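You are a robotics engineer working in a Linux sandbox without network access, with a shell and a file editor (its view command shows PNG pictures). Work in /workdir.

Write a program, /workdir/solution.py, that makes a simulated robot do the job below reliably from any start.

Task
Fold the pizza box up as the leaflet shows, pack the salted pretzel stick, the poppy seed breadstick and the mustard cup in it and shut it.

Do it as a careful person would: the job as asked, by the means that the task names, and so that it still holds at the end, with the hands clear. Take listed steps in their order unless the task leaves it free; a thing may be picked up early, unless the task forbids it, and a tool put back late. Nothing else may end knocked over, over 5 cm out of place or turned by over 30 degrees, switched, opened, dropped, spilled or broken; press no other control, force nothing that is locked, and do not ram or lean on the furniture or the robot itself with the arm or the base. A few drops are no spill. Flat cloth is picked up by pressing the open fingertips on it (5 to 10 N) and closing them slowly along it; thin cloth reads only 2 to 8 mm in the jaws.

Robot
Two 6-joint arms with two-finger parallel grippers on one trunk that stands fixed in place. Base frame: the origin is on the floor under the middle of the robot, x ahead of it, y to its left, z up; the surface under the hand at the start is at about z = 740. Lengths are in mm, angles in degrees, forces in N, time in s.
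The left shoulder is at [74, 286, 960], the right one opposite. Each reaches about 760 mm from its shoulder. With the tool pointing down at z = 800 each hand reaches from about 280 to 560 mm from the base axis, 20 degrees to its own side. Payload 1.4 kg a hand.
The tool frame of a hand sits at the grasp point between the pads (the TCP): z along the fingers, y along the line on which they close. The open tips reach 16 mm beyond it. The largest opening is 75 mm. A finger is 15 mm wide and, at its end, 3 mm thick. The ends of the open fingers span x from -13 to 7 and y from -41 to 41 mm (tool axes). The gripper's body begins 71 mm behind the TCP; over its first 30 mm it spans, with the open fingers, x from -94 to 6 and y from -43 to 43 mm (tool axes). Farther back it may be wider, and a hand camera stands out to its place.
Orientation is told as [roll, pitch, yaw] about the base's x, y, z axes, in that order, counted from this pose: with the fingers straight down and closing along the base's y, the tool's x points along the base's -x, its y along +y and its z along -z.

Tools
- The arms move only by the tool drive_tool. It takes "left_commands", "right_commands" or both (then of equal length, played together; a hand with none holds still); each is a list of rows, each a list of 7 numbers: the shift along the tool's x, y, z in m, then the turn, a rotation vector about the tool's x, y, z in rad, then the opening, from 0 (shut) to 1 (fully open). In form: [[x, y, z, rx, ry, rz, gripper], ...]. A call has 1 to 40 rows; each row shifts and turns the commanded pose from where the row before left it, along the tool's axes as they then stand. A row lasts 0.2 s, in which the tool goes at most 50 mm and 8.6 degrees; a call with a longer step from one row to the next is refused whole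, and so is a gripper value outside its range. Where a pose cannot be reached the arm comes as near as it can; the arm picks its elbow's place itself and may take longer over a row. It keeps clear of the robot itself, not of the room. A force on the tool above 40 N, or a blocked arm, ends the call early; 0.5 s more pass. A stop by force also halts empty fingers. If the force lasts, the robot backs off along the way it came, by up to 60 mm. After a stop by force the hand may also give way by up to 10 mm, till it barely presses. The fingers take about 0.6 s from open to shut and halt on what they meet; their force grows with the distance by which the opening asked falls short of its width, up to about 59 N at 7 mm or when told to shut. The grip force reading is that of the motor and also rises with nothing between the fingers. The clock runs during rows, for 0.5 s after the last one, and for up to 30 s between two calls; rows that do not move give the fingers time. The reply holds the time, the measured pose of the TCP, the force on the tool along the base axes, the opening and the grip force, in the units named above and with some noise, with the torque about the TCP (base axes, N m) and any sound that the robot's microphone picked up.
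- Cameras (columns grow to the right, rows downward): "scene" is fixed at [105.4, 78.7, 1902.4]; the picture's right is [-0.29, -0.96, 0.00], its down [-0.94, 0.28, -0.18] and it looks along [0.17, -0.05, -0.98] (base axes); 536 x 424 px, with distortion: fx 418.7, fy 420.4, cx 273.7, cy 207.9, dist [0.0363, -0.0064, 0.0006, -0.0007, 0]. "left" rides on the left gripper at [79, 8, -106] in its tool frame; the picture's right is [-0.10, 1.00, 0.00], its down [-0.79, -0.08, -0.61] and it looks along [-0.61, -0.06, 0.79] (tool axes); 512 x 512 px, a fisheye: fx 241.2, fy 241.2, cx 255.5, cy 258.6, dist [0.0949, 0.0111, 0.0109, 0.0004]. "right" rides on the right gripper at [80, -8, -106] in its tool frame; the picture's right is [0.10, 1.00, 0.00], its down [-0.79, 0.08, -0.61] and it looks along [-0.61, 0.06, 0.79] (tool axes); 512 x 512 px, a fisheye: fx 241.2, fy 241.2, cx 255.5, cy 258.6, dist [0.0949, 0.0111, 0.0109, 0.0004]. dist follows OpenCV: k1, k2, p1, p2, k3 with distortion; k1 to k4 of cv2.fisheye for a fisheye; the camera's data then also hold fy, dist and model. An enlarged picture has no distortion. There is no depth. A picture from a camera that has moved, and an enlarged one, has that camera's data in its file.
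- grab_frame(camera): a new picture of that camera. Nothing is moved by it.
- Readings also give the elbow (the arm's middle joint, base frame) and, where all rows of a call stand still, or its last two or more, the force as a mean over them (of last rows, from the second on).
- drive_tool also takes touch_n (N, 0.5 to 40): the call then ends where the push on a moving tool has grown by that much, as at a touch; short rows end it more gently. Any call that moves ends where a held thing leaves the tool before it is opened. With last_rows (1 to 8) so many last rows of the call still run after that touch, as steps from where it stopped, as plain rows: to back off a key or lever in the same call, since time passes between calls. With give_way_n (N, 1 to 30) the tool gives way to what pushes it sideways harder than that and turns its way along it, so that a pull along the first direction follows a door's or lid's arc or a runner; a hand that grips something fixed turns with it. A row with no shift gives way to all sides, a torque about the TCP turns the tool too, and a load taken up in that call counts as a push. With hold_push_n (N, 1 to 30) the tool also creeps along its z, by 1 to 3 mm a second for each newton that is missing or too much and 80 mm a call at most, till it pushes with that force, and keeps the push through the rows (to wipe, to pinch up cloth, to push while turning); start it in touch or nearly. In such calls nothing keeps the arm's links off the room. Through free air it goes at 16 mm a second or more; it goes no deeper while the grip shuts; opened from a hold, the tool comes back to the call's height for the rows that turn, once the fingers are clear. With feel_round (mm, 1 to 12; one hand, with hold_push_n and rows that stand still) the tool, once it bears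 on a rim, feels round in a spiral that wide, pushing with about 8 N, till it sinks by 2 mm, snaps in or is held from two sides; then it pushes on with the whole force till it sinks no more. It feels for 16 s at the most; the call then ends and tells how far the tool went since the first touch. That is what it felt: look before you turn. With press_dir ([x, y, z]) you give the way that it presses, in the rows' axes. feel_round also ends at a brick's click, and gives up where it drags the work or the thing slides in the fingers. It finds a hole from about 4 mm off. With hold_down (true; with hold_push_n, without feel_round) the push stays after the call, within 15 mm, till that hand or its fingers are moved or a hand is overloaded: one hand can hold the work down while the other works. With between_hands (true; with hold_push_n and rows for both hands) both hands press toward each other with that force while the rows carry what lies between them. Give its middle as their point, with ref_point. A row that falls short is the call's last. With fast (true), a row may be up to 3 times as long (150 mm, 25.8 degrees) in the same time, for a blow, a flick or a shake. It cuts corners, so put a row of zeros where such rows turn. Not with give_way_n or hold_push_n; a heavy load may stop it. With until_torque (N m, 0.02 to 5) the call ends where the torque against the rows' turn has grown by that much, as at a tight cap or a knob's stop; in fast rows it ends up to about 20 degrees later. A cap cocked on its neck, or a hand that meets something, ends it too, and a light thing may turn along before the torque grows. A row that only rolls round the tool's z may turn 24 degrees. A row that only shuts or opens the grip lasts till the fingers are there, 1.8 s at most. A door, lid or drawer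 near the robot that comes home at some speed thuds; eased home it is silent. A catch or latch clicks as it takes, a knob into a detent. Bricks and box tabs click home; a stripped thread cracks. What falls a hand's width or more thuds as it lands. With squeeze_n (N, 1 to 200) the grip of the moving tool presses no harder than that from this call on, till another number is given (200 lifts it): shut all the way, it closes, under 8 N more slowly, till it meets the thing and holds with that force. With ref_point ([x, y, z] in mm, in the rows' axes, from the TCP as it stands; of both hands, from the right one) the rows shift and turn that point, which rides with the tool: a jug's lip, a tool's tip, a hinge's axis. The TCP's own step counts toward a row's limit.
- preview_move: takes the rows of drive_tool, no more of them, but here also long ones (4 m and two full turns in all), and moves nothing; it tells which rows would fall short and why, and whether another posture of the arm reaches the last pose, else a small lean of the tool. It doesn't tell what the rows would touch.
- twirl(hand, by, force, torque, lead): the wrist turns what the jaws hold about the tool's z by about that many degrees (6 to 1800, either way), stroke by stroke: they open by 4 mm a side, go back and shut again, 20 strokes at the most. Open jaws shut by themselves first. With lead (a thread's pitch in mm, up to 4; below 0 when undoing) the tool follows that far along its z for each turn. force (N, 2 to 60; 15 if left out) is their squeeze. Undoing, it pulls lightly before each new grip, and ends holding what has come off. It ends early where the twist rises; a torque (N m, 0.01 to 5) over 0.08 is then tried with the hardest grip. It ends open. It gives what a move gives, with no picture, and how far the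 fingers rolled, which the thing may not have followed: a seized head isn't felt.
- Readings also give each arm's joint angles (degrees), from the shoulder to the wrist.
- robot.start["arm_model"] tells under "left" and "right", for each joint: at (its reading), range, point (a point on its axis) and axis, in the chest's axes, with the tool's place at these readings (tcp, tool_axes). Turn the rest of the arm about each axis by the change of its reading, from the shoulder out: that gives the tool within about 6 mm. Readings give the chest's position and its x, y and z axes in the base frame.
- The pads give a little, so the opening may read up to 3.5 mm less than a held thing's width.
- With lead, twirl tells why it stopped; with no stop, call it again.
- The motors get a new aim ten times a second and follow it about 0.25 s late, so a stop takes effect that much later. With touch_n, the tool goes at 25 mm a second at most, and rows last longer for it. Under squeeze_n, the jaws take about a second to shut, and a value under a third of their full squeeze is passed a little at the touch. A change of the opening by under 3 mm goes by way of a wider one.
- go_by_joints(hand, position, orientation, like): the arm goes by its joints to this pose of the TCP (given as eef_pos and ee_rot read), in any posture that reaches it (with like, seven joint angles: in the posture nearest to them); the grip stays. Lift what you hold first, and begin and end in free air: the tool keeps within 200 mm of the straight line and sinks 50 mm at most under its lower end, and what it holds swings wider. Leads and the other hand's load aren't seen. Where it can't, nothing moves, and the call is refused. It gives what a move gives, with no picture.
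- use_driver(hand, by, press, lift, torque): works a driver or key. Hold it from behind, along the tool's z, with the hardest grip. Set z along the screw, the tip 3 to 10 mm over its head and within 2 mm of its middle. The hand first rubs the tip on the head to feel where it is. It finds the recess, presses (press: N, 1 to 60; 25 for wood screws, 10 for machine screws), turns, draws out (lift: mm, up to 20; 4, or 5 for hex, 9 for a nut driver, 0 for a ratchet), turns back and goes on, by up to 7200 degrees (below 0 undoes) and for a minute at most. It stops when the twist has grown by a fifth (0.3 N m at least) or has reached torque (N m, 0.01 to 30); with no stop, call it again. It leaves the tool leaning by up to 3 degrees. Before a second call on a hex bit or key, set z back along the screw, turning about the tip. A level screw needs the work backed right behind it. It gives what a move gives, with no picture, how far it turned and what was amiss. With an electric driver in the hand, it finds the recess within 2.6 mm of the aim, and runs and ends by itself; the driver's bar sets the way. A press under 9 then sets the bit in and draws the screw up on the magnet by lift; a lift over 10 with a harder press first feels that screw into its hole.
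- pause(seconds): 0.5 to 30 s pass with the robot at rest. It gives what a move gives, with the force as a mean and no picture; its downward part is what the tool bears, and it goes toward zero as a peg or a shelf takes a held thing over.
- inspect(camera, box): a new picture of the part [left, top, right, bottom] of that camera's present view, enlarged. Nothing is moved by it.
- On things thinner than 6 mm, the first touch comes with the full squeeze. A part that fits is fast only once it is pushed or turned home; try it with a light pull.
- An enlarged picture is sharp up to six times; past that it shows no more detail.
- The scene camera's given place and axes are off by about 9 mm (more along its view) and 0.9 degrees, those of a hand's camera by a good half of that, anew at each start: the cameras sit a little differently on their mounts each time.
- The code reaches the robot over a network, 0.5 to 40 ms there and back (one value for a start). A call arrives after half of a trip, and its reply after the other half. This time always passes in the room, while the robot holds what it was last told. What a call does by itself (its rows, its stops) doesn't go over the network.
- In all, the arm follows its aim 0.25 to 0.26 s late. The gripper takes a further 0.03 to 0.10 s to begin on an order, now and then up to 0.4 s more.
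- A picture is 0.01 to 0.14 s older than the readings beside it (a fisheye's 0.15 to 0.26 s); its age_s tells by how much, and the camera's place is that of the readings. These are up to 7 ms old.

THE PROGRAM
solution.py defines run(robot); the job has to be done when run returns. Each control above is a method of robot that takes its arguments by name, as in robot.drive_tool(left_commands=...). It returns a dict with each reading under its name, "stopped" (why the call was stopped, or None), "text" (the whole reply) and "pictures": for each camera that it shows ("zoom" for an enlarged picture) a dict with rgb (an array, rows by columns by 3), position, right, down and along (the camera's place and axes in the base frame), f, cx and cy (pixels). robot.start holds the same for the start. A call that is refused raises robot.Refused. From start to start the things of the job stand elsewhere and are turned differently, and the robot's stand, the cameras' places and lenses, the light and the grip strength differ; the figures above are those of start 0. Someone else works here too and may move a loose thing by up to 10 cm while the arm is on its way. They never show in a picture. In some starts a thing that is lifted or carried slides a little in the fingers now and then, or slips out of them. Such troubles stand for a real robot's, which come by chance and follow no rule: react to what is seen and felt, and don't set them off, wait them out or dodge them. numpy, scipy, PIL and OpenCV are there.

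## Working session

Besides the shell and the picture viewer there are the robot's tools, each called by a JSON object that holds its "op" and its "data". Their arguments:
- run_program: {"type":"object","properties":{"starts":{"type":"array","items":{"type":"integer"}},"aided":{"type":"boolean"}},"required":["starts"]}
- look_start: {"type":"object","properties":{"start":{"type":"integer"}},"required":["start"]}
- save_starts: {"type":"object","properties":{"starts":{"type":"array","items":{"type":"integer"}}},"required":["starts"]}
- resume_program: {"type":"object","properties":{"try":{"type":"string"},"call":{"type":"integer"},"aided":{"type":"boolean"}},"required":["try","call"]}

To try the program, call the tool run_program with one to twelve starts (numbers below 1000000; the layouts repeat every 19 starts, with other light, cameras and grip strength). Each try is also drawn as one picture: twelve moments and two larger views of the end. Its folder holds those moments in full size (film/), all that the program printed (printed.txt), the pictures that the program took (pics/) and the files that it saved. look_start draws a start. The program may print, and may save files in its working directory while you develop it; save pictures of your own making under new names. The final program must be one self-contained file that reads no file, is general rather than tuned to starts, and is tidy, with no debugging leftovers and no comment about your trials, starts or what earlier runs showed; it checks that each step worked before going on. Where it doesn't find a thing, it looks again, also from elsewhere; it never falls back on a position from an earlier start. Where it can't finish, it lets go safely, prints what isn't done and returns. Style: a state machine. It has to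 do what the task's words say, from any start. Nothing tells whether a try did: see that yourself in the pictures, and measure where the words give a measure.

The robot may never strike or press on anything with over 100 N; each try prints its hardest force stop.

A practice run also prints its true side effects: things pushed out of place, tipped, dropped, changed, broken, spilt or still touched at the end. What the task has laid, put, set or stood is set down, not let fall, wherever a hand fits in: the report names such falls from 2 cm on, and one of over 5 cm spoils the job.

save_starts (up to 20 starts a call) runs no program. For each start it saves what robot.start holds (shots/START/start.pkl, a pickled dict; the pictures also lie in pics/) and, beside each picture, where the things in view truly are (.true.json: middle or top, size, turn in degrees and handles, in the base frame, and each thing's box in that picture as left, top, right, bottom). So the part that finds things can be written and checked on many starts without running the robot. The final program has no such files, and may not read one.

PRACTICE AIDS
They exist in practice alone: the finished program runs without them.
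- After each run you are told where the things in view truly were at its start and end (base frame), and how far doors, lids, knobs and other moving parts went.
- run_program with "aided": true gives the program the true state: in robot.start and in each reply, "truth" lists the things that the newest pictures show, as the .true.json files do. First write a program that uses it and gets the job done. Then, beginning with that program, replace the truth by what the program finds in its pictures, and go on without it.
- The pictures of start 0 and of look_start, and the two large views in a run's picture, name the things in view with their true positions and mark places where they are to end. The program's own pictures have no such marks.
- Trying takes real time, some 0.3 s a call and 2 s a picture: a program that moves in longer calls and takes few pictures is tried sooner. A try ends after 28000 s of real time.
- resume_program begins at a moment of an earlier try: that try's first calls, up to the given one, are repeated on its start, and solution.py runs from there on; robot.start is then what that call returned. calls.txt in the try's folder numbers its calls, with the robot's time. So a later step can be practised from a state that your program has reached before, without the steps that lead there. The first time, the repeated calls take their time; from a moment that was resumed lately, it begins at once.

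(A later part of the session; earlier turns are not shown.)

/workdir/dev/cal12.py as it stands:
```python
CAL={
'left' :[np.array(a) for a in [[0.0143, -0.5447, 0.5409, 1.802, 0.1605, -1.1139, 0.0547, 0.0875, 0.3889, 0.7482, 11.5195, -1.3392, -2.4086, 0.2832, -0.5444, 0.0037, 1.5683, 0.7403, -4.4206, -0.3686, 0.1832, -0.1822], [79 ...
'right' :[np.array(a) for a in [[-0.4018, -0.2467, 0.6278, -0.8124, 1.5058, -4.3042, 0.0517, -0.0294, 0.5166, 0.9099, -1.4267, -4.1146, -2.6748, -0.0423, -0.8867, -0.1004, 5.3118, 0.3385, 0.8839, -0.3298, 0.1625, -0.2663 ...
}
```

View /workdir/m.png

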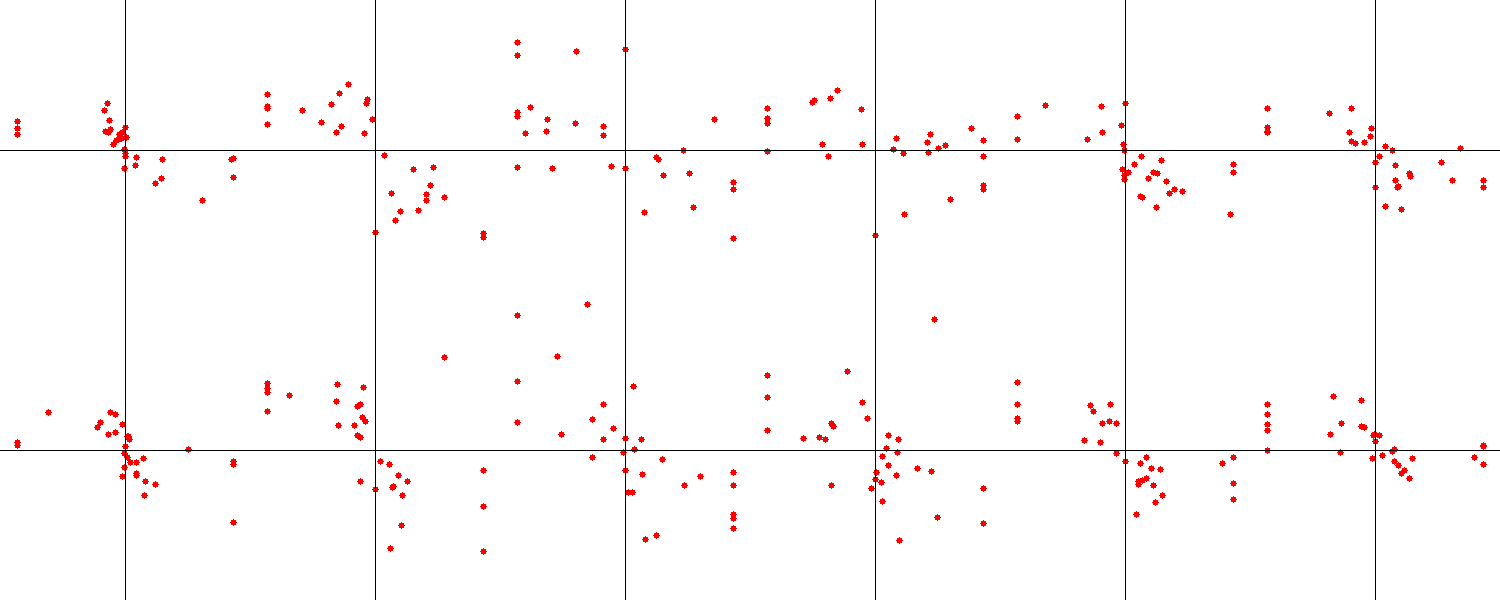

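```bash
cd /workdir
mkdir -p src && cat > src/a_base.py <<'E'
"""Folds a pizza box from its flat blank, packs two bread sticks and a mustard cup and shuts it."""
from collections import namedtuple

import cv2
import numpy as np
from scipy.optimize import least_squares
from scipy.spatial.transform import Rotation

X, Y, Z = np.eye(3)
ZERO = np.zeros(3)
HANDS = ('left', 'right')
TABLE = 740.0


class GiveUp(Exception):
    """A step cannot be finished."""


# ---------------------------------------------------------------- geometry

def vec(*values):
    return np.array(values, float)


def norm(v):
    return float(np.linalg.norm(v))


def unit(v):
    return np.asarray(v, float) / norm(v)


def sind(a):
    return np.sin(np.radians(a))


def cosd(a):
    return np.cos(np.radians(a))


def atand(y, x):
    return np.degrees(np.arctan2(y, x))


def wrap(a, period=360.0):
    return (a + period / 2) % period - period / 2


def cross(a, b):
    return vec(a[1] * b[2] - a[2] * b[1], a[2] * b[0] - a[0] * b[2], a[0] * b[1] - a[1] * b[0])


def rx(a):
    c, s = cosd(a), sind(a)
    return np.array([[1, 0, 0], [0, c, -s], [0, s, c]])


def ry(a):
    c, s = cosd(a), sind(a)
    return np.array([[c, 0, s], [0, 1, 0], [-s, 0, c]])


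def rz(a):
    c, s = cosd(a), sind(a)
    return np.array([[c, -s, 0], [s, c, 0], [0, 0, 1]])


def turn(w):
    """Matrix of a rotation vector in degrees."""
    return cv2.Rodrigues(np.radians(np.asarray(w, float)))[0]


def turn_of(R):
    """Rotation vector of a matrix, in degrees."""
    return np.degrees(Rotation.from_matrix(R).as_rotvec())


def axes(z, x):
    """Tool axes with the fingers along z and the camera toward x."""
    z = unit(z)
    x = unit(x - z * (z @ x))
    return np.column_stack([x, cross(z, x), z])


E
cat > src/b_motion.py <<'E'
# ---------------------------------------------------------------- arms

SHOULDER = {'left': vec(60, 300, 960), 'right': vec(60, -300, 960)}
STIFFNESS = np.radians([80, 80, 80, 10, 10, 10])   # N m per degree
FRICTION_LAG = vec(.2, .48, .4, .3, .32, .28)      # degrees
FLEX = vec(.05, .05, .05, .45, .7, .5)             # degrees per N m that the readings miss
JOINT_LIMIT = vec(150, 150, 150, 88.5, 88.5, 118)
TIP = 15.5
OPEN = 75.0

# Where the TCP truly is to be, the opening, and the force that the tool point `at` is to exert.
Goal = namedtuple('Goal', 'p R opening force at', defaults=(ZERO, ZERO))


def chain(hand, q):
    """TCP, tool axes and the (point, axis) of each joint."""
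    p, R = SHOULDER[hand], rz(q[0])
    joints = [(p, Z)]
    for link, angle in ((vec(20, 0, 0), q[1]), (vec(0, 0, 264), q[2]), (vec(-60, 0, 245), q[3])):
        p = p + R @ link
        joints.append((p, R[:, 1]))
        R = R @ ry(angle)
    p = p + R[:, 2] * 73.9
    joints.append((p, -R[:, 0]))
    R = R @ rx(-q[4])
    joints.append((p, -R[:, 2]))
    R = R @ rz(-q[5])
    return p + R @ vec(44, 0, 166.7), R, joints


def solve_joints(hand, p, R):
    """Joint angles for a pose, and the room left to the nearest limit (about degrees)."""
    wrist = p - R @ vec(44, 0, 166.7) - SHOULDER[hand]
    q1 = atand(wrist[1], wrist[0])
    out, across, z = vec(cosd(q1), sind(q1), 0), vec(-sind(q1), cosd(q1), 0), R[:, 2]
    link = unit(z - across * (across @ z))
    reach = wrist - 73.9 * link - 20 * out
    bend = np.degrees(np.arccos(np.clip((reach @ reach - 264 ** 2 - 252.2 ** 2) / (528 * 252.2), -1, .99)))
    q2 = atand(reach @ out, reach[2]) - atand(252.2 * sind(bend), 264 + 252.2 * cosd(bend))
    q3 = bend + 13.78
    side = cross(link, across)
    q = vec(q1, q2, q3, atand(link @ out, link[2]) % 360 - q2 - q3, np.degrees(np.arcsin(across @ z)),
            atand(cross(side, R[:, 0]) @ z, -side @ R[:, 0]))
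    return q, min((513 - norm(reach)) / 3, *(JOINT_LIMIT - abs(q)))


def jacobian(joints, point):
    """Joint torques (N m) per newton at a point."""
    return np.array([cross(axis, point - origin) for origin, axis in joints]) / 1000


def true_pose(hand, cal, q):
    """Tool pose at joint readings q; cal holds joint offsets, sag and the shoulder's error."""
    _, R, joints = chain(hand, q)
    at = [origin for origin, _ in joints]
    masses = (((at[1] + at[2]) / 2, 1.4), ((at[2] + at[3]) / 2, 1.0),
              ((at[3] + at[4]) / 2 + joints[4][1] * 40, .45), (at[4] + R[:, 2] * 50, 1.0))
    q = q + cal[:6]
    for i in range(1, 5):
        lever = sum(m * (c - at[i]) for c, m in masses[i - 1:])
        q[i] += cal[5 + i] * cross(lever, joints[i][1])[2] * .00981
    p, R, _ = chain(hand, q)
    base = turn(cal[13:16])
    return base @ (p - SHOULDER[hand]) + SHOULDER[hand] + cal[10:13], base @ R


def blend(a, b, t):
    R = a.R @ turn(turn_of(a.R.T @ b.R) * t)
    return Goal(a.p + (b.p - a.p) * t, R, a.opening + (b.opening - a.opening) * t,
                a.force + (b.force - a.force) * t, a.at + (b.at - a.at) * t)


class Arm:
    """Turns true goals into commands, allowing for the soft joints and their friction."""

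    def __init__(self, hand, reply):
        self.hand = hand
        self.cal = np.zeros(22)
        self.read(reply)
        self.resync(self.width)

    def read(self, reply):
        R = Rotation.from_euler('xyz', reply[self.hand + '_ee_rot'], degrees=True).as_matrix()
        self.reading = vec(*reply[self.hand + '_eef_pos']), R * vec(-1, 1, -1)
        self.q = solve_joints(self.hand, *self.reading)[0]
        self.width = reply[self.hand + '_grip_width']

    def resync(self, opening):
        self.command = self.reading
        self.q_command = self.q
        self.q_wanted = self.q
        self.heading = np.zeros(6)
        self.goal = Goal(*true_pose(self.hand, self.cal, self.q), opening)

    def load(self):
        """Joint torques by which the arm presses on something."""
        return STIFFNESS * (self.q_command - FRICTION_LAG * self.heading - self.q)

    def pose(self):
        return true_pose(self.hand, self.cal, self.q - FLEX * self.load())

    def point(self, at=vec(1, 0, TIP)):
        p, R = self.pose()
        return p + R @ at

    def push(self, at=vec(1, 0, TIP)):
        """Force that a point of the tool exerts."""
        p, R, joints = chain(self.hand, self.q)
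        weight = 1 / (STIFFNESS * FRICTION_LAG + .08)
        return np.linalg.lstsq(jacobian(joints, p + R @ at) * weight[:, None], self.load() * weight, rcond=None)[0]

    def aim(self, goal):
        """Joint command for a goal, and its room to the limits."""
        p, R = goal.p, goal.R
        q, room = solve_joints(self.hand, p, R)
        for _ in range(2):
            p_true, R_true = true_pose(self.hand, self.cal, q)
            p_read, R_read, _ = chain(self.hand, q)
            q, room = solve_joints(self.hand, p + p_read - p_true, R @ R_true.T @ R_read)
        p, R, joints = chain(self.hand, q)
        q = q + (1 / STIFFNESS + FLEX) * (jacobian(joints, p + R @ goal.at) @ goal.force)
        return np.clip(q, -JOINT_LIMIT, JOINT_LIMIT), min(room, q[2] - 22, *(JOINT_LIMIT - abs(q)))

    def path(self, goals, step):
        """(joints, opening) for each row of a straight way through the goals."""
        rows = []
        for goal in goals:
            start = self.goal
            count = int(np.ceil(max(norm(goal.p - start.p) / step, norm(turn_of(start.R.T @ goal.R)) / 7,
                                    norm(goal.force - start.force) / 7, 1e-6)))
            for i in range(count):
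                between = blend(start, goal, (i + 1) / count)
                q, room = self.aim(between)
                if room < 0: print('UNREACH', self.hand, between.p.round(), q.round(), round(room))
                rows.append((q, between.opening))
            self.goal = goal
        return rows

    def rows(self, q, opening):
        """Rows of drive_tool that take the command to these joint angles."""
        self.heading = np.clip(self.heading + (q - self.q_wanted) / .3, -1, 1)
        self.q_wanted = q
        start, self.q_command = self.q_command, q + FRICTION_LAG * self.heading
        p, R, _ = chain(self.hand, self.q_command)
        count = int(max(norm(p - self.command[0]) / 46, norm(turn_of(self.command[1].T @ R)) / 8.2)) + 1
        count += count > 1
        rows = []
        for i in range(count):
            p0, R0 = self.command
            p, R, _ = chain(self.hand, start + (self.q_command - start) * (i + 1) / count)
            rows.append([*(R0.T @ (p - p0) / 1000).tolist(), *np.radians(turn_of(R0.T @ R)).tolist(),
                         float(np.clip(opening / OPEN, 0, 1))])
            self.command = p, R
        return rows


class Body:
    """Both arms behind one way of moving."""

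    def __init__(self, robot):
        self.robot = robot
        self.reply = robot.start
        self.arms = {hand: Arm(hand, robot.start) for hand in HANDS}

    def take(self, reply):
        self.reply = reply
        for arm in self.arms.values():
            arm.read(reply)

    def move(self, ways, step=25, **options):
        """Moves arms through their goals together; tells whether they got through."""
        return self.play({arm: arm.path(goals, step) for arm, goals in ways.items()}, **options)

    def play(self, paths, **options):
        length = max(map(len, paths.values()))
        self.heard = ''
        index = 0
        while index < length:
            batch = {arm: [] for arm in paths}
            size = 0
            while index < length and size < 30:
                for arm, path in paths.items():
                    batch[arm] += arm.rows(*path[min(index, len(path) - 1)])
                size = max(map(len, batch.values()))
                for rows in batch.values():
                    rows += [[0.] * 6 + rows[-1][6:]] * (size - len(rows))
                index += 1
            self.take(self.robot.drive_tool(**{arm.hand + '_commands': rows for arm, rows in batch.items()}, **options))
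            text = self.reply['text']
            self.heard += text
            odd=[l for l in text.split('\n') if not l.startswith(('time','left_','right_','chest','left joints','right joints','stops so'))]
            if odd: print('!!',self.reply['time'],str(odd)[:230])
            upset = [arm for arm in paths if self.reply['stopped'] or arm.hand + ' hand out' in text]
            for arm in upset:
                arm.resync(batch[arm][-1][6] * OPEN)
            if upset:
                return False
        return True


E
cat > dev/exp.py <<'E'
import pickle
np.set_printoptions(precision=1,suppress=True,linewidth=200)
class Exp(Body):
    def __init__(s,robot,state=None):
        Body.__init__(s,robot); s.truth={}; s.calls=0
        for h,a in s.arms.items(): a.cal=CAL[h][0]; a.resync(a.width)
        s.L,s.R=s.arms['left'],s.arms['right']
        if state:
            for h,d in pickle.loads(bytes.fromhex(state)).items(): s.arms[h].__dict__.update(d); s.arms[h].goal=Goal(*d['goal'])
        s.note(robot.start)
    def dump(s,name):
        open(name+'.hex','w').write(pickle.dumps({h:{**a.__dict__,'goal':tuple(a.goal)} for h,a in s.arms.items()}).hex()); print('DUMP',name,'t',s.reply['time'])
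    def take(s,r): Body.take(s,r); s.note(r)
    def note(s,r):
        s.fresh={x['name'].replace('pizza box ',''):x for x in r.get('truth',[])}; s.truth.update(s.fresh)
    def ang(s,k): return s.truth[k]['now']
    def angles(s):
        b=s.truth['pizza box']; N={'left side':'ls','right side':'rs','front wall':'fw','wall top':'top','inner wall':'in','back wall':'bw','lid':'lid','lid flap':'flap'}
        return ' '.join(['|%d %d %d %d %d'%(*b['centre'],b['yaw'],b['tilt'])]+['%s=%.0f'%(N.get(k) or ''.join(x[0] for x in k.split()),v['now']) for k,v in sorted(s.fresh.items()) if abs(v.get('now',0))>1.5])
    def look(s,cam='scene'):
        r=s.robot.grab_frame(camera=cam); s.note(r)
        if cam=='scene': s.sc=r['pictures'][cam]
    def zoom(s,P=(0,0,0),half=170):
        if not hasattr(s,'sc'): s.look()
        c=s.sc; d=s.O+s.B@vec(*P)-c['position']; z=d@c['along']; x=c['cx']+c['f']*(d@c['right'])/z; y=c['cy']+c['f']*(d@c['down'])/z; w=half*c['f']/z
        s.note(s.robot.inspect(camera='scene',box=[int(max(0,x-w)),int(max(0,y-w*.79)),int(min(535,x+w)),int(min(423,y+w*.79))]))
    def rebox(s):
        PV={'left side':(-96.5,0),'right side':(96.5,0),'back wall':(0,101.5),'front wall':(0,-101.5)}
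        a=[(0,0)];b=[s.truth['pizza box']['centre'][:2]]
        for k,v in s.fresh.items():
            if k in PV: a.append(PV[k]); b.append(v['pivot'][:2])
        a=np.array(a)@[1,1j];b=np.array(b)@[1,1j]; z=((b-b.mean())*np.conj(a-a.mean())).sum()+1e4*np.exp(1j*np.radians(s.truth['pizza box']['yaw'])); z/=abs(z); o=b.mean()-z*a.mean()
        s.O=vec(o.real,o.imag,740); s.B=rz(np.degrees(np.angle(z)))
    def at(s,point,z,cam,opening,finger=None,depth=0,force=ZERO,width=None):
        R=axes(s.B@z,s.B@cam); w=opening if width is None else width
        t=vec(1,0 if finger is None else np.sign(R[:,1]@s.B@finger)*w/2,TIP-depth)
        return Goal(s.O+s.B@vec(*point)-R@t,R,opening,s.B@vec(*force),t)
    def tip(s,a,finger=None):
        return s.B.T@(a.point(vec(1,0 if finger is None else np.sign(a.goal.R[:,1]@s.B@finger)*a.width/2,TIP))-s.O)
    def show(s,tag,a,n=None):
        print(tag,*([s.tip(a)] if n is None else [s.tip(a,n),s.tip(a,-n)]),'F',s.B.T@a.push(a.goal.at),a.width,s.angles())
E
cat > mk.sh <<'E'
cat src/a_base.py src/b_motion.py dev/cal12.py dev/exp.py - > solution.py
E
cat > e.py <<'E'
def run(robot):
    G=Exp(robot); G.rebox(); at=G.at; R=G.R
    def D(p,yaw,f): return at(p,-Z,rz(yaw)@-Y,OPEN,force=(0,0,-f))
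    G.move({R:[D((0,0,40),0,0)]}); G.show('above',R); G.look()
    G.move({R:[D((0,0,3),0,0),D((0,0,3),0,5)]},step=10); G.show('press',R,X)
    G.move({R:[D((-36,15,3),-6,5)]},step=8); G.show('drag',R,X)
    p=G.tip(R); G.move({R:[D(p,-6,0),D(p+30*Z,-6,0)]}); G.rebox(); G.show('up',R); G.dump('a')
    n=X; H=vec(-96.5,0,0); Lp=51.5
    def P(z,t,w,f,g=None): return at(H+n*19+Z*z,-Z*cosd(t)-n*sind(t),-Y,w if g is None else g,n,force=(0,0,-f),width=w)
    G.move({R:[P(25,-3,75,0)]}); G.show('above',R,n)
    G.move({R:[P(3,-3,75,0),P(3,-3,75,25)]},step=8); G.show('press',R,n)
    G.move({R:[P(3,-3.3,70.5,25,0)]*5},squeeze_n=16); G.show('shut',R,n)
    W=R.width-Lp
    for ths in ((4,8,12),(17,22,27),(32,36,40)):
        gs=[]
        for th in ths:
            x,z=W+Lp*cosd(th),Lp*sind(th)-3; t=atand(z,x); gs.append(P(3,t,np.hypot(x,z),25,0))
        G.move({R:gs}); G.show(th,R,n)
    G.move({R:[P(3,t,75,0),P(10,t,75,0),P(25,0,75,0)]}); G.show('rel',R,n)
E
sh mk.sh < e.py
```

```text
(no output)
```

{"op": "run_program", "data": {"starts": [12], "aided": true}}

```text
start 12: the program ran to its end; ended at 20 s after 12 calls; force stops 1, the hardest at 40 N; side effects: none; picture: runs/018_start12/film.png
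truly, at the start (base frame, mm): pizza box middle [417.0, -61.0, 741.0], turned 6.0 degrees; salted pretzel stick middle [316.0, -386.0, 766.0], turned 55.0 degrees; pizza box inside top [417.0, -59.0, 743.0], turned 6.0 degrees; poppy seed breadstick middle [372.0, -429.0, 766.0], turned 50.0 degrees; mustard cup middle [230.0, 421.0, 755.0], turned 170.0 degrees; pizza box left front ear middle [309.0, -200.0, 741.0], turned to -0.0 degrees (shut 90.0, open 0.0); pizza box inner wall middle [436.0, -245.0, 741.0], turned to 0.0 degrees (shut 90.0, open 0.0); pizza box wall top middle [433.0, -217.0, 741.0], turned to -0.0 degrees (shut 90.0, open 0.0); pizza box front wall middle [430.0, -188.0, 741.0], turned to -0.0 degrees (shut 90.0, open 0.0); white serving board middle [344.0, -408.0, 746.0], turned -37.0 degrees; pizza box lid flap middle [381.0, 304.0, 741.0], turned to 0.0 degrees (shut 90.0, open 0.0); pizza box left side middle [296.0, -73.0, 741.0], turned to 0.0 degrees (shut 90.0, open 0.0); pizza box left lid wing middle [281.0, 179.0, 741.0], turned to 0.0 degrees (shut 90.0, open 0.0); pizza box right front ear middle [551.0, -176.0, 741.0], turned to -0.0 degrees (shut 90.0, open 0.0); pizza box lid middle [393.0, 187.0, 741.0], turned to 0.0 degrees (shut 90.0, open 0.0); pizza box left back ear middle [283.0, 53.0, 741.0], turned to 0.0 degrees (shut 90.0, open 0.0)
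truly, at the end (base frame, mm): pizza box middle [396.0, -53.0, 741.0], turned 5.0 degrees; salted pretzel stick middle [316.0, -386.0, 766.0], turned 55.0 degrees; pizza box inside top [396.0, -51.0, 743.0], turned 5.0 degrees; poppy seed breadstick middle [372.0, -429.0, 766.0], turned 50.0 degrees; mustard cup middle [230.0, 421.0, 755.0], turned 170.0 degrees; pizza box left side middle [275.0, -62.0, 742.0], turned to 1.1 degrees (shut 90.0, open 0.0); pizza box left front ear middle [285.0, -189.0, 742.0], turned to 0.1 degrees (shut 90.0, open 0.0); pizza box left back ear middle [265.0, 64.0, 742.0], turned to 0.1 degrees (shut 90.0, open 0.0); pizza box front wall middle [406.0, -179.0, 742.0], turned to 0.1 degrees (shut 90.0, open 0.0); pizza box back wall middle [386.0, 74.0, 742.0], turned to 0.0 degrees (shut 90.0, open 0.0); pizza box wall top middle [409.0, -208.0, 742.0], turned to -0.0 degrees (shut 90.0, open 0.0); pizza box inner wall middle [411.0, -237.0, 742.0], turned to -0.0 degrees (shut 90.0, open 0.0); pizza box right side middle [518.0, -43.0, 742.0], turned to 0.1 degrees (shut 90.0, open 0.0); pizza box left lid wing middle [264.0, 190.0, 742.0], turned to 0.2 degrees (shut 90.0, open 0.0); pizza box lid flap middle [367.0, 313.0, 741.0], turned to 0.0 degrees (shut 90.0, open 0.0); pizza box right front ear middle [528.0, -170.0, 742.0], turned to 0.1 degrees (shut 90.0, open 0.0)
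truly, parts that move: pizza box left front ear turns from 90 (shut) to 0 (open) degrees: -0 at the start, -0 to 0.1 on the way, 0.1 at the end; pizza box inner wall turns from 90 (shut) to 0 (open) degrees: 0 at the start, 0 to 0 on the way, -0 at the end; pizza box wall top turns from 90 (shut) to 0 (open) degrees: -0 at the start, -0 to -0 on the way, -0 at the end; pizza box front wall turns from 90 (shut) to 0 (open) degrees: -0 at the start, -0 to 0.1 on the way, 0.1 at the end; pizza box lid flap turns from 90 (shut) to 0 (open) degrees: 0 at the start, 0 to 0 on the way, 0 at the end; pizza box left side turns from 90 (shut) to 0 (open) degrees: 0 at the start, 0 to 1.1 on the way, 1.1 at the end; pizza box left lid wing turns from 90 (shut) to 0 (open) degrees: 0 at the start, 0 to 0.2 on the way, 0.2 at the end; pizza box right front ear turns from 90 (shut) to 0 (open) degrees: -0 at the start, -0 to 0.1 on the way, 0.1 at the end
above [ 1.6 -0.5 40.6] F [-0.1  0.1 -0.2] 75.0 |417 -61 741 6 0
press [35.6 -0.7  2.5] [-39.3  -1.1   2.8] F [ 0.1 -0.  -4.9] 74.9 |417 -61 741 6 0
drag [11.6  8.1  6.3] [-62.9  15.5   3.7] F [-1.4  0.8 -4.6] 74.9 |402 -54 741 4 0
up [-9.2  1.8 36. ] F [-0.2  0.2 -0.9] 75.0 |402 -54 741 4 0
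DUMP a t 7.9
above [-77.5  -0.4  22.9] [-152.4   -0.6   19.2] F [-0.3  0.1  0.9] 75.0 |402 -54 741 4 0
press [-80.9  -2.2   2.8] [-155.4   -2.5   -0.2] F [ -0.3  -0.  -25.4] 74.5 |402 -54 741 4 0
!! 12.3 ['stopped in row 2 (right hand): the force on the tool passed its limit at 40 N (the readings are from after the stop); the commanded pose is now the measured one']
shut [-79.9  -2.5   3. ] [-149.1   -2.8   -0.5] F [0. 0. 0.] 69.3 |401 -55 741 4 0
12 [-85.5  -1.3   2.8] [-131.    -1.8    7.8] F [ -0.8   0.5 -24.1] 45.8 |401 -54 741 5 0
27 [-88.2   0.2   3.4] [-103.9    0.     7.9] F [ -1.1   1.1 -22.5] 16.3 |398 -53 741 5 0
40 [-88.8   2.    4.2] [-88.8   2.    4.2] F [ -0.7   1.1 -21.1] 0.0 |396 -53 741 5 0
rel [-85.8   0.3  18.8] [-160.8    0.5   21. ] F [ 0.6 -0.4  2.1] 75.0 |396 -53 741 5 0
```

```bash
cd /workdir && cat > e.py <<'E'
def run(robot):
    G=Exp(robot); G.rebox(); at=G.at; R=G.R
    def D(p,f,g=0): return at(p,-Z,-Y,g,force=f)
    def sh(t): print(G.reply['right_ft_force'],end=''); G.show(t,R)
    G.move({R:[D((0,0,40),ZERO)]}); G.look()
    G.move({R:[D((0,0,3),ZERO),D((0,0,3),(0,0,-15))]},step=10); sh('press')
    for f in (3,5,7,9,11,13):
        G.move({R:[D((0,0,3),(-f,0,-15))]*3}); sh(f)
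        if G.tip(R)[0]<-25: break
    p=G.tip(R); G.move({R:[D(p,(0,0,-10)),D(p,ZERO),D(p+30*Z,ZERO)]}); G.rebox(); sh('up')
    c=vec(-175,-60,0)
    G.move({R:[D(c+30*Z,ZERO),D(c,ZERO),D(c,(0,0,-15))]},step=15); sh('press')
    for f in (4,8,11,14,17,20):
        G.move({R:[D(c,(0,f,-15))]*3}); sh(f)
        if G.tip(R)[1]>-45: break
    c=G.tip(R)*[1,1,0]
    for f in (10,20,25,30,34):
        G.move({R:[D(c,(0,0,-f))]*3}); sh(f)
E
sh mk.sh < e.py
```

```text
(no output)
```

{"op": "run_program", "data": {"starts": [12], "aided": true}}

```text
start 12: the program ran to its end; ended at 24 s after 17 calls; force stops 0; side effects: none; picture: runs/019_start12/film.png
truly, at the start (base frame, mm): pizza box middle [417.0, -61.0, 741.0], turned 6.0 degrees; salted pretzel stick middle [316.0, -386.0, 766.0], turned 55.0 degrees; pizza box inside top [417.0, -59.0, 743.0], turned 6.0 degrees; poppy seed breadstick middle [372.0, -429.0, 766.0], turned 50.0 degrees; mustard cup middle [230.0, 421.0, 755.0], turned 170.0 degrees; pizza box left front ear middle [309.0, -200.0, 741.0], turned to -0.0 degrees (shut 90.0, open 0.0); pizza box inner wall middle [436.0, -245.0, 741.0], turned to 0.0 degrees (shut 90.0, open 0.0); pizza box wall top middle [433.0, -217.0, 741.0], turned to -0.0 degrees (shut 90.0, open 0.0); pizza box front wall middle [430.0, -188.0, 741.0], turned to -0.0 degrees (shut 90.0, open 0.0); white serving board middle [344.0, -408.0, 746.0], turned -37.0 degrees; pizza box lid flap middle [381.0, 304.0, 741.0], turned to 0.0 degrees (shut 90.0, open 0.0); pizza box left side middle [296.0, -73.0, 741.0], turned to 0.0 degrees (shut 90.0, open 0.0); pizza box left lid wing middle [281.0, 179.0, 741.0], turned to 0.0 degrees (shut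 90.0, open 0.0); pizza box right front ear middle [551.0, -176.0, 741.0], turned to -0.0 degrees (shut 90.0, open 0.0); pizza box lid middle [393.0, 187.0, 741.0], turned to 0.0 degrees (shut 90.0, open 0.0); pizza box left back ear middle [283.0, 53.0, 741.0], turned to 0.0 degrees (shut 90.0, open 0.0)
truly, at the end (base frame, mm): pizza box middle [387.0, -64.0, 741.0], turned 5.0 degrees; salted pretzel stick middle [316.0, -386.0, 766.0], turned 55.0 degrees; pizza box inside top [387.0, -62.0, 743.0], turned 5.0 degrees; poppy seed breadstick middle [372.0, -429.0, 766.0], turned 50.0 degrees; mustard cup middle [230.0, 421.0, 755.0], turned 170.0 degrees; pizza box left side middle [266.0, -74.0, 742.0], turned to 0.2 degrees (shut 90.0, open 0.0); pizza box left front ear middle [276.0, -201.0, 742.0], turned to 0.0 degrees (shut 90.0, open 0.0); pizza box left back ear middle [256.0, 53.0, 742.0], turned to 0.3 degrees (shut 90.0, open 0.0); pizza box front wall middle [397.0, -191.0, 742.0], turned to 0.0 degrees (shut 90.0, open 0.0); pizza box wall top middle [400.0, -220.0, 742.0], turned to -0.0 degrees (shut 90.0, open 0.0); pizza box back wall middle [377.0, 63.0, 742.0], turned to 0.0 degrees (shut 90.0, open 0.0); pizza box inner wall middle [402.0, -248.0, 742.0], turned to -0.0 degrees (shut 90.0, open 0.0); pizza box lid flap middle [359.0, 302.0, 741.0], turned to 0.0 degrees (shut 90.0, open 0.0); pizza box left lid wing middle [256.0, 179.0, 742.0], turned to 0.0 degrees (shut 90.0, open 0.0); pizza box right side middle [509.0, -54.0, 742.0], turned to 0.1 degrees (shut 90.0, open 0.0); pizza box right front ear middle [519.0, -181.0, 742.0], turned to 0.0 degrees (shut 90.0, open 0.0)
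truly, parts that move: pizza box left front ear turns from 90 (shut) to 0 (open) degrees: -0 at the start, -0 to -0 on the way, 0 at the end; pizza box inner wall turns from 90 (shut) to 0 (open) degrees: 0 at the start, 0 to 0 on the way, -0 at the end; pizza box wall top turns from 90 (shut) to 0 (open) degrees: -0 at the start, -0 to -0 on the way, -0 at the end; pizza box front wall turns from 90 (shut) to 0 (open) degrees: -0 at the start, -0 to 0.2 on the way, 0 at the end; pizza box lid flap turns from 90 (shut) to 0 (open) degrees: 0 at the start, 0 to 0 on the way, 0 at the end; pizza box left side turns from 90 (shut) to 0 (open) degrees: 0 at the start, 0 to 0.2 on the way, 0.2 at the end; pizza box left lid wing turns from 90 (shut) to 0 (open) degrees: 0 at the start, 0 to 0 on the way, 0 at the end; pizza box right front ear turns from 90 (shut) to 0 (open) degrees: -0 at the start, -0 to -0 on the way, 0 at the end
[-2.3, -1.9, 16.9]press [-2.1  0.2  3.4] F [  0.   -0.2 -15.2] 0.0 |417 -61 741 6 0
[5.1, 1.1, 17.0]3 [-2.6  0.4  4. ] F [ -2.9  -0.4 -15.7] 0.0 |417 -61 741 6 0
[4.3, -0.2, 16.5]5 [-2.4  0.4  3.8] F [ -4.9  -0.4 -15.7] 0.0 |417 -61 741 6 0
[7.1, 0.6, 15.6]7 [-5.9  0.1  3.6] F [ -6.8  -0.5 -15.7] 0.0 |415 -61 741 6 0
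[7.9, 1.2, 17.7]9 [-16.    1.9   3.3] F [ -7.8  -1.2 -16.6] 0.0 |406 -61 741 5 0
[7.2, 1.8, 17.8]11 [-38.1   2.    3.2] F [ -8.3  -2.1 -17.2] 0.0 |389 -64 741 5 0
[1.2, -0.2, -2.2]up [-7.4  1.7 34.2] F [-0.1  0.  -0.3] 0.0 |387 -64 741 5 0
!! 17.1 ["right hand out of reach, approached as far as the arm can: row 13 (row 13: the arm would meet the robot's body; short by 10.0 mm and 1.0 degrees)"]
[-1.8, -5.0, 0.7]press [-176.   -61.5   22.5] F [0. 0. 0.] 0.0 |387 -64 741 5 0
!! 17.8 ["right hand out of reach, approached as far as the arm can: row 1 (row 1: the arm would meet the robot's body; short by 18.0 mm and 3.0 degrees)"]
[0.4, -0.8, 1.4]4 [-175.8  -61.7   22.5] F [0. 0. 0.] 0.0 |387 -64 741 5 0
[-3.2, -8.4, 17.8]8 [-169.5  -24.3    0.1] F [  1.4   5.  -14.7] 0.0 |387 -64 741 5 0
!! 20.7 ["right hand out of reach, approached as far as the arm can: row 4 (row 4: the arm would meet the robot's body; short by 4.0 mm and 2.0 degrees)"]
[-0.2, -1.5, 10.8]10 [-169.3  -22.9   -1.4] F [0. 0. 0.] 0.0 |387 -64 741 5 0
!! 21.5 ["right hand out of reach, approached as far as the arm can: row 1 (row 1: the arm would meet the robot's body; short by 14.0 mm and 2.0 degrees)"]
[-0.6, -2.7, 12.1]20 [-169.5  -22.7   -1.4] F [0. 0. 0.] 0.0 |387 -64 741 5 0
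!! 22.3 ["right hand out of reach, approached as far as the arm can: row 1 (row 1: the arm would meet the robot's body; short by 13.0 mm and 2.0 degrees)"]
[-0.9, -1.3, 12.2]25 [-169.5  -22.7   -1.4] F [0. 0. 0.] 0.0 |387 -64 741 5 0
!! 23.0 ["right hand out of reach, approached as far as the arm can: row 1 (row 1: the arm would meet the robot's body; short by 13.0 mm and 2.0 degrees)"]
[-0.5, -2.1, 12.8]30 [-169.5  -22.7   -1.4] F [0. 0. 0.] 0.0 |387 -64 741 5 0
!! 23.8 ["right hand out of reach, approached as far as the arm can: row 1 (row 1: the arm would meet the robot's body; short by 14.0 mm and 2.0 degrees)"]
[-0.7, -1.1, 12.4]34 [-169.5  -22.7   -1.4] F [0. 0. 0.] 0.0 |387 -64 741 5 0
```

```bash
cd /workdir
cat > e.py <<'E'
def run(robot):
    G=Exp(robot); G.rebox(); at=G.at; R=G.R
    def D(p,f,g=0): return at(p,-Z,-Y,g,force=f)
    def sh(t): print(G.reply['right_ft_force'],G.reply['right_grasp_force'],end=' '); G.show(t,R,X)
    G.move({R:[D((0,0,40),ZERO,75)]}); G.look()
    G.move({R:[D((0,0,3),ZERO,75),D((0,0,3),(0,0,-20),75)]},step=10); sh('press')
    for f in (3,4,5,6,8,10,12):
        G.move({R:[D((0,0,3),(0,0,-20),0)]*3},squeeze_n=f); sh(f)
        if R.width<40: break
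    G.move({R:[D((0,0,3),ZERO,0),D((0,0,30),ZERO,75)]}); G.rebox()
    n=X; H=vec(-96.5,0,0); Lp=51.5
    def P(z,t,w,f,g=None,lat=0): return at(H+n*19+Z*z,-Z*cosd(t)-n*sind(t),-Y,w if g is None else g,n,force=n*lat-Z*f,width=w)
    G.move({R:[P(25,-3,75,0)]})
    G.move({R:[P(3,-3,75,0),P(3,-3,75,20)]},step=8); sh('press')
    G.move({R:[P(3,-3,70.5,20,0,3),P(3,-3,70.5,20,0,6)]+[P(3,-3,70.5,20,0,6)]*2},squeeze_n=14); sh('shut')
    W=R.width-Lp
    for ths in ((4,8,12),(17,22,27),(32,36,40)):
        gs=[]
        for th in ths:
            x,z=W+Lp*cosd(th),Lp*sind(th)-3; t=atand(z,x); gs.append(P(3,t,np.hypot(x,z),20,0,6))
        G.move({R:gs}); sh(th)
    G.move({R:[P(3,t,75,0),P(10,t,75,0),P(25,0,75,0)]}); sh('rel')
E
sh mk.sh < e.py
```

```text
(no output)
```

{"op": "run_program", "data": {"starts": [12], "aided": true}}

```text
start 12: the program ran to its end; ended at 33 s after 18 calls; force stops 0; side effects: none; picture: runs/020_start12/film.png
truly, at the start (base frame, mm): pizza box middle [417.0, -61.0, 741.0], turned 6.0 degrees; salted pretzel stick middle [316.0, -386.0, 766.0], turned 55.0 degrees; pizza box inside top [417.0, -59.0, 743.0], turned 6.0 degrees; poppy seed breadstick middle [372.0, -429.0, 766.0], turned 50.0 degrees; mustard cup middle [230.0, 421.0, 755.0], turned 170.0 degrees; pizza box left front ear middle [309.0, -200.0, 741.0], turned to -0.0 degrees (shut 90.0, open 0.0); pizza box inner wall middle [436.0, -245.0, 741.0], turned to 0.0 degrees (shut 90.0, open 0.0); pizza box wall top middle [433.0, -217.0, 741.0], turned to -0.0 degrees (shut 90.0, open 0.0); pizza box front wall middle [430.0, -188.0, 741.0], turned to -0.0 degrees (shut 90.0, open 0.0); white serving board middle [344.0, -408.0, 746.0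], turned -37.0 degrees; pizza box lid flap middle [381.0, 304.0, 741.0], turned to 0.0 degrees (shut 90.0, open 0.0); pizza box left side middle [296.0, -73.0, 741.0], turned to 0.0 degrees (shut 90.0, open 0.0); pizza box left lid wing middle [281.0, 179.0, 741.0], turned to 0.0 degrees (shut 90.0, open 0.0); pizza box right front ear middle [551.0, -176.0, 741.0], turned to -0.0 degrees (shut 90.0, open 0.0); pizza box lid middle [393.0, 187.0, 741.0], turned to 0.0 degrees (shut 90.0, open 0.0); pizza box left back ear middle [283.0, 53.0, 741.0], turned to 0.0 degrees (shut 90.0, open 0.0)
truly, at the end (base frame, mm): pizza box middle [417.0, -60.0, 741.0], turned 6.0 degrees; salted pretzel stick middle [316.0, -386.0, 766.0], turned 55.0 degrees; pizza box inside top [417.0, -59.0, 743.0], turned 6.0 degrees; poppy seed breadstick middle [372.0, -429.0, 766.0], turned 50.0 degrees; mustard cup middle [230.0, 421.0, 755.0], turned 170.0 degrees; pizza box left side middle [297.0, -72.0, 748.0], turned to 15.4 degrees (shut 90.0, open 0.0); pizza box left back ear middle [284.0, 54.0, 748.0], turned to 0.2 degrees (shut 90.0, open 0.0); pizza box left front ear middle [309.0, -199.0, 748.0], turned to 0.0 degrees (shut 90.0, open 0.0); pizza box front wall middle [430.0, -187.0, 742.0], turned to 0.2 degrees (shut 90.0, open 0.0); pizza box back wall middle [405.0, 66.0, 742.0], turned to 0.1 degrees (shut 90.0, open 0.0); pizza box wall top middle [432.0, -216.0, 742.0], turned to -0.0 degrees (shut 90.0, open 0.0); pizza box inner wall middle [435.0, -244.0, 742.0], turned to -0.0 degrees (shut 90.0, open 0.0); pizza box right side middle [539.0, -49.0, 742.0], turned to 0.1 degrees (shut 90.0, open 0.0); pizza box left lid wing middle [281.0, 180.0, 742.0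], turned to 0.0 degrees (shut 90.0, open 0.0); pizza box lid flap middle [382.0, 305.0, 742.0], turned to 0.0 degrees (shut 90.0, open 0.0); pizza box right back ear middle [526.0, 78.0, 742.0], turned to 0.3 degrees (shut 90.0, open 0.0)
truly, parts that move: pizza box left front ear turns from 90 (shut) to 0 (open) degrees: -0 at the start, -0 to -0 on the way, 0 at the end; pizza box inner wall turns from 90 (shut) to 0 (open) degrees: 0 at the start, 0 to 0 on the way, -0 at the end; pizza box wall top turns from 90 (shut) to 0 (open) degrees: -0 at the start, -0 to -0 on the way, -0 at the end; pizza box front wall turns from 90 (shut) to 0 (open) degrees: -0 at the start, -0 to 0.2 on the way, 0.2 at the end; pizza box lid flap turns from 90 (shut) to 0 (open) degrees: 0 at the start, 0 to 0 on the way, 0 at the end; pizza box left side turns from 90 (shut) to 0 (open) degrees: 0 at the start, 0 to 28.6 on the way, 15.4 at the end; pizza box left lid wing turns from 90 (shut) to 0 (open) degrees: 0 at the start, 0 to 0 on the way, 0 at the end; pizza box right front ear turns from 90 (shut) to 0 (open) degrees: -0 at the start, -0 to -0 on the way, 0 at the end
[1.3, 1.5, 21.9] 0.0 press [36.3 -0.7  4.1] [-38.6  -1.2   3.8] F [ -0.1  -0.1 -20.3] 74.9 |417 -61 741 6 0
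[0.1, 0.5, 21.3] 3.4 3 [34.8 -0.7  4. ] [-37.8  -1.2   3.9] F [ -0.2  -0.1 -20.2] 72.6 |417 -61 741 6 0
[0.0, -0.3, 20.7] 3.2 4 [34.8 -0.7  4. ] [-37.8  -1.2   3.9] F [ -0.2  -0.1 -20.2] 72.6 |417 -61 741 6 0
[1.3, 0.9, 21.1] 3.3 5 [34.8 -0.7  4. ] [-37.8  -1.2   3.9] F [ -0.2  -0.1 -20.2] 72.6 |417 -61 741 6 0
[-0.2, 0.1, 21.4] 7.8 6 [33.7 -0.3  4. ] [-36.4  -0.7   3.7] F [ -0.2  -0.1 -20.1] 70.1 |417 -61 741 6 0
[0.4, 0.1, 21.3] 7.5 8 [33.7 -0.3  4.1] [-36.4  -0.7   3.8] F [ -0.2  -0.1 -20.1] 70.1 |417 -61 741 6 0
[0.4, 0.2, 20.8] 7.8 10 [33.7 -0.3  4.1] [-36.4  -0.7   3.8] F [ -0.2  -0.1 -20.1] 70.1 |417 -61 741 6 0
[0.7, 0.4, 21.9] 7.5 12 [33.7 -0.3  4.1] [-36.4  -0.7   3.8] F [ -0.2  -0.1 -20.1] 70.1 |417 -61 741 6 0
[1.9, -0.8, 22.3] 0.0 press [-80.5   0.    3.7] [-154.9   -0.6    0.6] F [  0.2  -0.2 -20.9] 74.5 |417 -61 741 6 0
[-6.5, -2.8, 19.0] 11.4 shut [-82.6  -1.7   3.4] [-148.4   -1.9    0.7] F [  6.1   0.1 -20.3] 65.9 |415 -61 741 6 0
[-9.2, -1.7, 20.3] 14.6 12 [-83.7  -2.5   3.3] [-148.3   -2.5   12.1] F [  6.7  -0.2 -21.2] 65.2 |415 -61 741 6 0 ls=13
[-8.6, -1.8, 21.6] 12.8 27 [-83.9  -3.2   4.3] [-143.9   -3.    25.6] F [  6.6  -0.  -20.6] 63.6 |415 -61 741 5 0 ls=29
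[-11.2, -6.5, 19.3] 0.2 40 [-84.9  -2.5   5. ] [-115.3   -2.7   21.4] F [  6.    0.7 -18.8] 34.6 |417 -60 741 6 0 ls=15
[2.2, 3.1, -0.5] 0.0 rel [-77.8   0.2  25. ] [-152.7    0.6   24.8] F [-0.1 -0.1  0.2] 74.9 |417 -60 741 6 0 ls=15
```

```bash
cd /workdir && cat > e.py <<'E'
def run(robot):
    G=Exp(robot); G.rebox(); at=G.at; R=G.R
    def sh(t): print(G.reply['right_grasp_force'],end=' '); G.show(t,R,X)
    n=X; H=vec(-96.5,0,1.5); Lp=51.5
    def T(t): return -Z*cosd(t)-n*sind(t)
    def F(th,t,w,dep,g=None,f=0): return at(H+Lp*(Z*sind(th)-n*cosd(th)),T(t),-Y,w if g is None else g,-n,depth=dep,width=w,force=-Z*f)
    def Q(th,g,r=30,f=0): return at(H+r*(Z*sind(th)-n*cosd(th)),T(th-90),-Y,g,force=-Z*f)
    th=G.ang('left side')
    G.move({R:[at((-152,0,25),T(-15),-Y,45,-n),at((-149,0,1.5),T(-15),-Y,45,-n),at((-143,0,1.5),T(-15),-Y,40,-n)]},step=8,squeeze_n=200); sh('down')
    G.move({R:[F(th,-15,26,12,22),F(th+8,-15,20,14,14),F(th+20,-15,14,16,8),F(th+35,-15,10,18,0),F(65,-15,5,20,0),F(75,-15,3,20,0)]}); sh('fork')
    G.move({R:[Q(70,40)]*2}); sh('open'); G.rebox()
    for th in (90,90,105,112,118):
        prev=G.ang('left side')
        if prev<40: break
        p=max(72,prev)
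        G.move({R:[Q(p,40),Q(p,0),Q(p,0)]})
        G.move({R:[Q(a,0,f=3) for a in np.linspace(p,th,4)]}); sh(th)
        if th==90 and prev>68: robot.pause(seconds=10)
        G.move({R:[Q(th-15,0),Q(th-18,40),Q(th-18,40)]}); sh('open'); G.rebox()
    G.take(robot.pause(seconds=20)); sh('end')
E
sh mk.sh < e.py
```

```text
(no output)
```

{"op": "resume_program", "data": {"try": "020_start12", "call": 18, "aided": true}}

```text
start 12: the program ran to its end; ended at 58 s after 4 calls; force stops 0; side effects: none; picture: runs/021_start12/film.png
truly, at the start (base frame, mm): pizza box middle [417.0, -61.0, 741.0], turned 6.0 degrees; salted pretzel stick middle [316.0, -386.0, 766.0], turned 55.0 degrees; pizza box inside top [417.0, -59.0, 743.0], turned 6.0 degrees; poppy seed breadstick middle [372.0, -429.0, 766.0], turned 50.0 degrees; mustard cup middle [230.0, 421.0, 755.0], turned 170.0 degrees; pizza box left front ear middle [309.0, -200.0, 741.0], turned to -0.0 degrees (shut 90.0, open 0.0); pizza box inner wall middle [436.0, -245.0, 741.0], turned to 0.0 degrees (shut 90.0, open 0.0); pizza box wall top middle [433.0, -217.0, 741.0], turned to -0.0 degrees (shut 90.0, open 0.0); pizza box front wall middle [430.0, -188.0, 741.0], turned to -0.0 degrees (shut 90.0, open 0.0); white serving board middle [344.0, -408.0, 746.0], turned -37.0 degrees; pizza box lid flap middle [381.0, 304.0, 741.0], turned to 0.0 degrees (shut 90.0, open 0.0); pizza box left side middle [296.0, -73.0, 741.0], turned to 0.0 degrees (shut 90.0, open 0.0); pizza box left lid wing middle [281.0, 179.0, 741.0], turned to 0.0 degrees (shut 90.0, open 0.0); pizza box right front ear middle [551.0, -176.0, 741.0], turned to -0.0 degrees (shut 90.0, open 0.0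); pizza box lid middle [393.0, 187.0, 741.0], turned to 0.0 degrees (shut 90.0, open 0.0); pizza box left back ear middle [283.0, 53.0, 741.0], turned to 0.0 degrees (shut 90.0, open 0.0)
truly, at the end (base frame, mm): pizza box middle [440.0, -59.0, 742.0], turned 5.0 degrees; salted pretzel stick middle [316.0, -386.0, 766.0], turned 55.0 degrees; pizza box inside top [440.0, -57.0, 743.0], turned 5.0 degrees; poppy seed breadstick middle [372.0, -429.0, 766.0], turned 50.0 degrees; mustard cup middle [230.0, 421.0, 755.0], turned 170.0 degrees; pizza box left side middle [322.0, -70.0, 755.0], turned to 31.9 degrees (shut 90.0, open 0.0); pizza box left front ear middle [334.0, -197.0, 755.0], turned to 0.0 degrees (shut 90.0, open 0.0); pizza box left back ear middle [311.0, 57.0, 755.0], turned to 0.2 degrees (shut 90.0, open 0.0); pizza box front wall middle [452.0, -186.0, 742.0], turned to 0.1 degrees (shut 90.0, open 0.0); pizza box back wall middle [428.0, 68.0, 742.0], turned to -0.0 degrees (shut 90.0, open 0.0); pizza box wall top middle [454.0, -214.0, 742.0], turned to -0.0 degrees (shut 90.0, open 0.0); pizza box inner wall middle [457.0, -243.0, 742.0], turned to -0.0 degrees (shut 90.0, open 0.0); pizza box left lid wing middle [305.0, 183.0, 742.0], turned to 0.1 degrees (shut 90.0, open 0.0); pizza box right side middle [562.0, -48.0, 742.0], turned to 0.8 degrees (shut 90.0, open 0.0); pizza box lid flap middle [406.0, 306.0, 742.0], turned to 0.0 degrees (shut 90.0, open 0.0); pizza box lid middle [417.0, 189.0, 741.0], turned to 0.0 degrees (shut 90.0, open 0.0)
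truly, parts that move: pizza box left front ear turns from 90 (shut) to 0 (open) degrees: -0 at the start, -0 to -0 on the way, 0 at the end; pizza box inner wall turns from 90 (shut) to 0 (open) degrees: 0 at the start, 0 to 0 on the way, -0 at the end; pizza box wall top turns from 90 (shut) to 0 (open) degrees: -0 at the start, -0 to -0 on the way, -0 at the end; pizza box front wall turns from 90 (shut) to 0 (open) degrees: -0 at the start, -0 to 0.2 on the way, 0.1 at the end; pizza box lid flap turns from 90 (shut) to 0 (open) degrees: 0 at the start, 0 to 0 on the way, 0 at the end; pizza box left side turns from 90 (shut) to 0 (open) degrees: 0 at the start, 0 to 69.1 on the way, 31.9 at the end; pizza box left lid wing turns from 90 (shut) to 0 (open) degrees: 0 at the start, 0 to 0.1 on the way, 0.1 at the end; pizza box right front ear turns from 90 (shut) to 0 (open) degrees: -0 at the start, -0 to -0 on the way, 0 at the end
0.0 down [-103.1    1.    13.1] [-141.9    0.9    2.1] F [ 0.2 -0.3 -1.3] 40.3 |418 -60 741 6 0 ls=15
49.2 fork [-94.8   1.2  40.8] [-97.    1.2  40.1] F [ 0.3 -0.2 -4.1] 2.3 |432 -59 741 6 0 ls=69
0.1 open [-90.1  -1.5  37. ] [-128.    -1.7   23.1] F [ 0.9 -0.1 -1.5] 40.3 |440 -59 742 5 0 ls=32
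0.1 end [-113.4   -1.5   37.2] [-151.3   -2.1   23.4] F [ 1.  -0.2 -1.8] 40.3 |440 -59 742 5 0 ls=32
```

```bash
cd /workdir && cat > e.py <<'E'
def run(robot):
    G=Exp(robot); G.rebox(); at=G.at; R=G.R
    def sh(t): print(G.reply['right_grasp_force'],end=' '); G.show(t,R)
    n=X; H=vec(-96.5,0,1.5); Lp=51.5
    def T(t): return -Z*cosd(t)-n*sind(t)
    def F(th,t,w,dep,g=None,f=0): return at(H+Lp*(Z*sind(th)-n*cosd(th)),T(t),-Y,w if g is None else g,-n,depth=dep,width=w,force=-Z*f)
    def Q(th,g,r=28,f=0): return at(H+r*(Z*sind(th)-n*cosd(th)),T(th-90),-Y,g,force=-Z*f)
    th=G.ang('left side')
    G.move({R:[at((-152,0,25),T(-15),-Y,45,-n),at((-149,0,1.5),T(-15),-Y,45,-n),at((-145,0,1.5),T(-15),-Y,40,-n)]},step=8,squeeze_n=200); sh('down')
    G.move({R:[at((-144,0,1.5),T(-15),-Y,22,-n),at((-138,0,6),T(-15),-Y,0,-n),at((-130,0,14),T(-15),-Y,0,-n),at((-124,0,22),T(-15),-Y,0,-n),at((-120,0,28),T(-15),-Y,0,-n)]}); sh('fork')
    G.move({R:[R.goal._replace(opening=40)]*2}); sh('open'); G.rebox()
    for i,th in enumerate((90,90,105,112,118)):
        prev=G.ang('left side')
        if prev<40: break
        p=max(72,prev)
        G.move({R:[Q(p,40),Q(p,0),Q(p,0)]})
        G.move({R:[Q(a,0,f=3) for a in np.linspace(p,th,4)]}); sh(th)
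        if i==1: robot.pause(seconds=10)
        G.move({R:[Q(th-12,0),Q(th-15,40),Q(th-15,40)]}); sh('open'); G.rebox()
    G.take(robot.pause(seconds=20)); sh('end')
E
sh mk.sh < e.py
```

```text
(no output)
```

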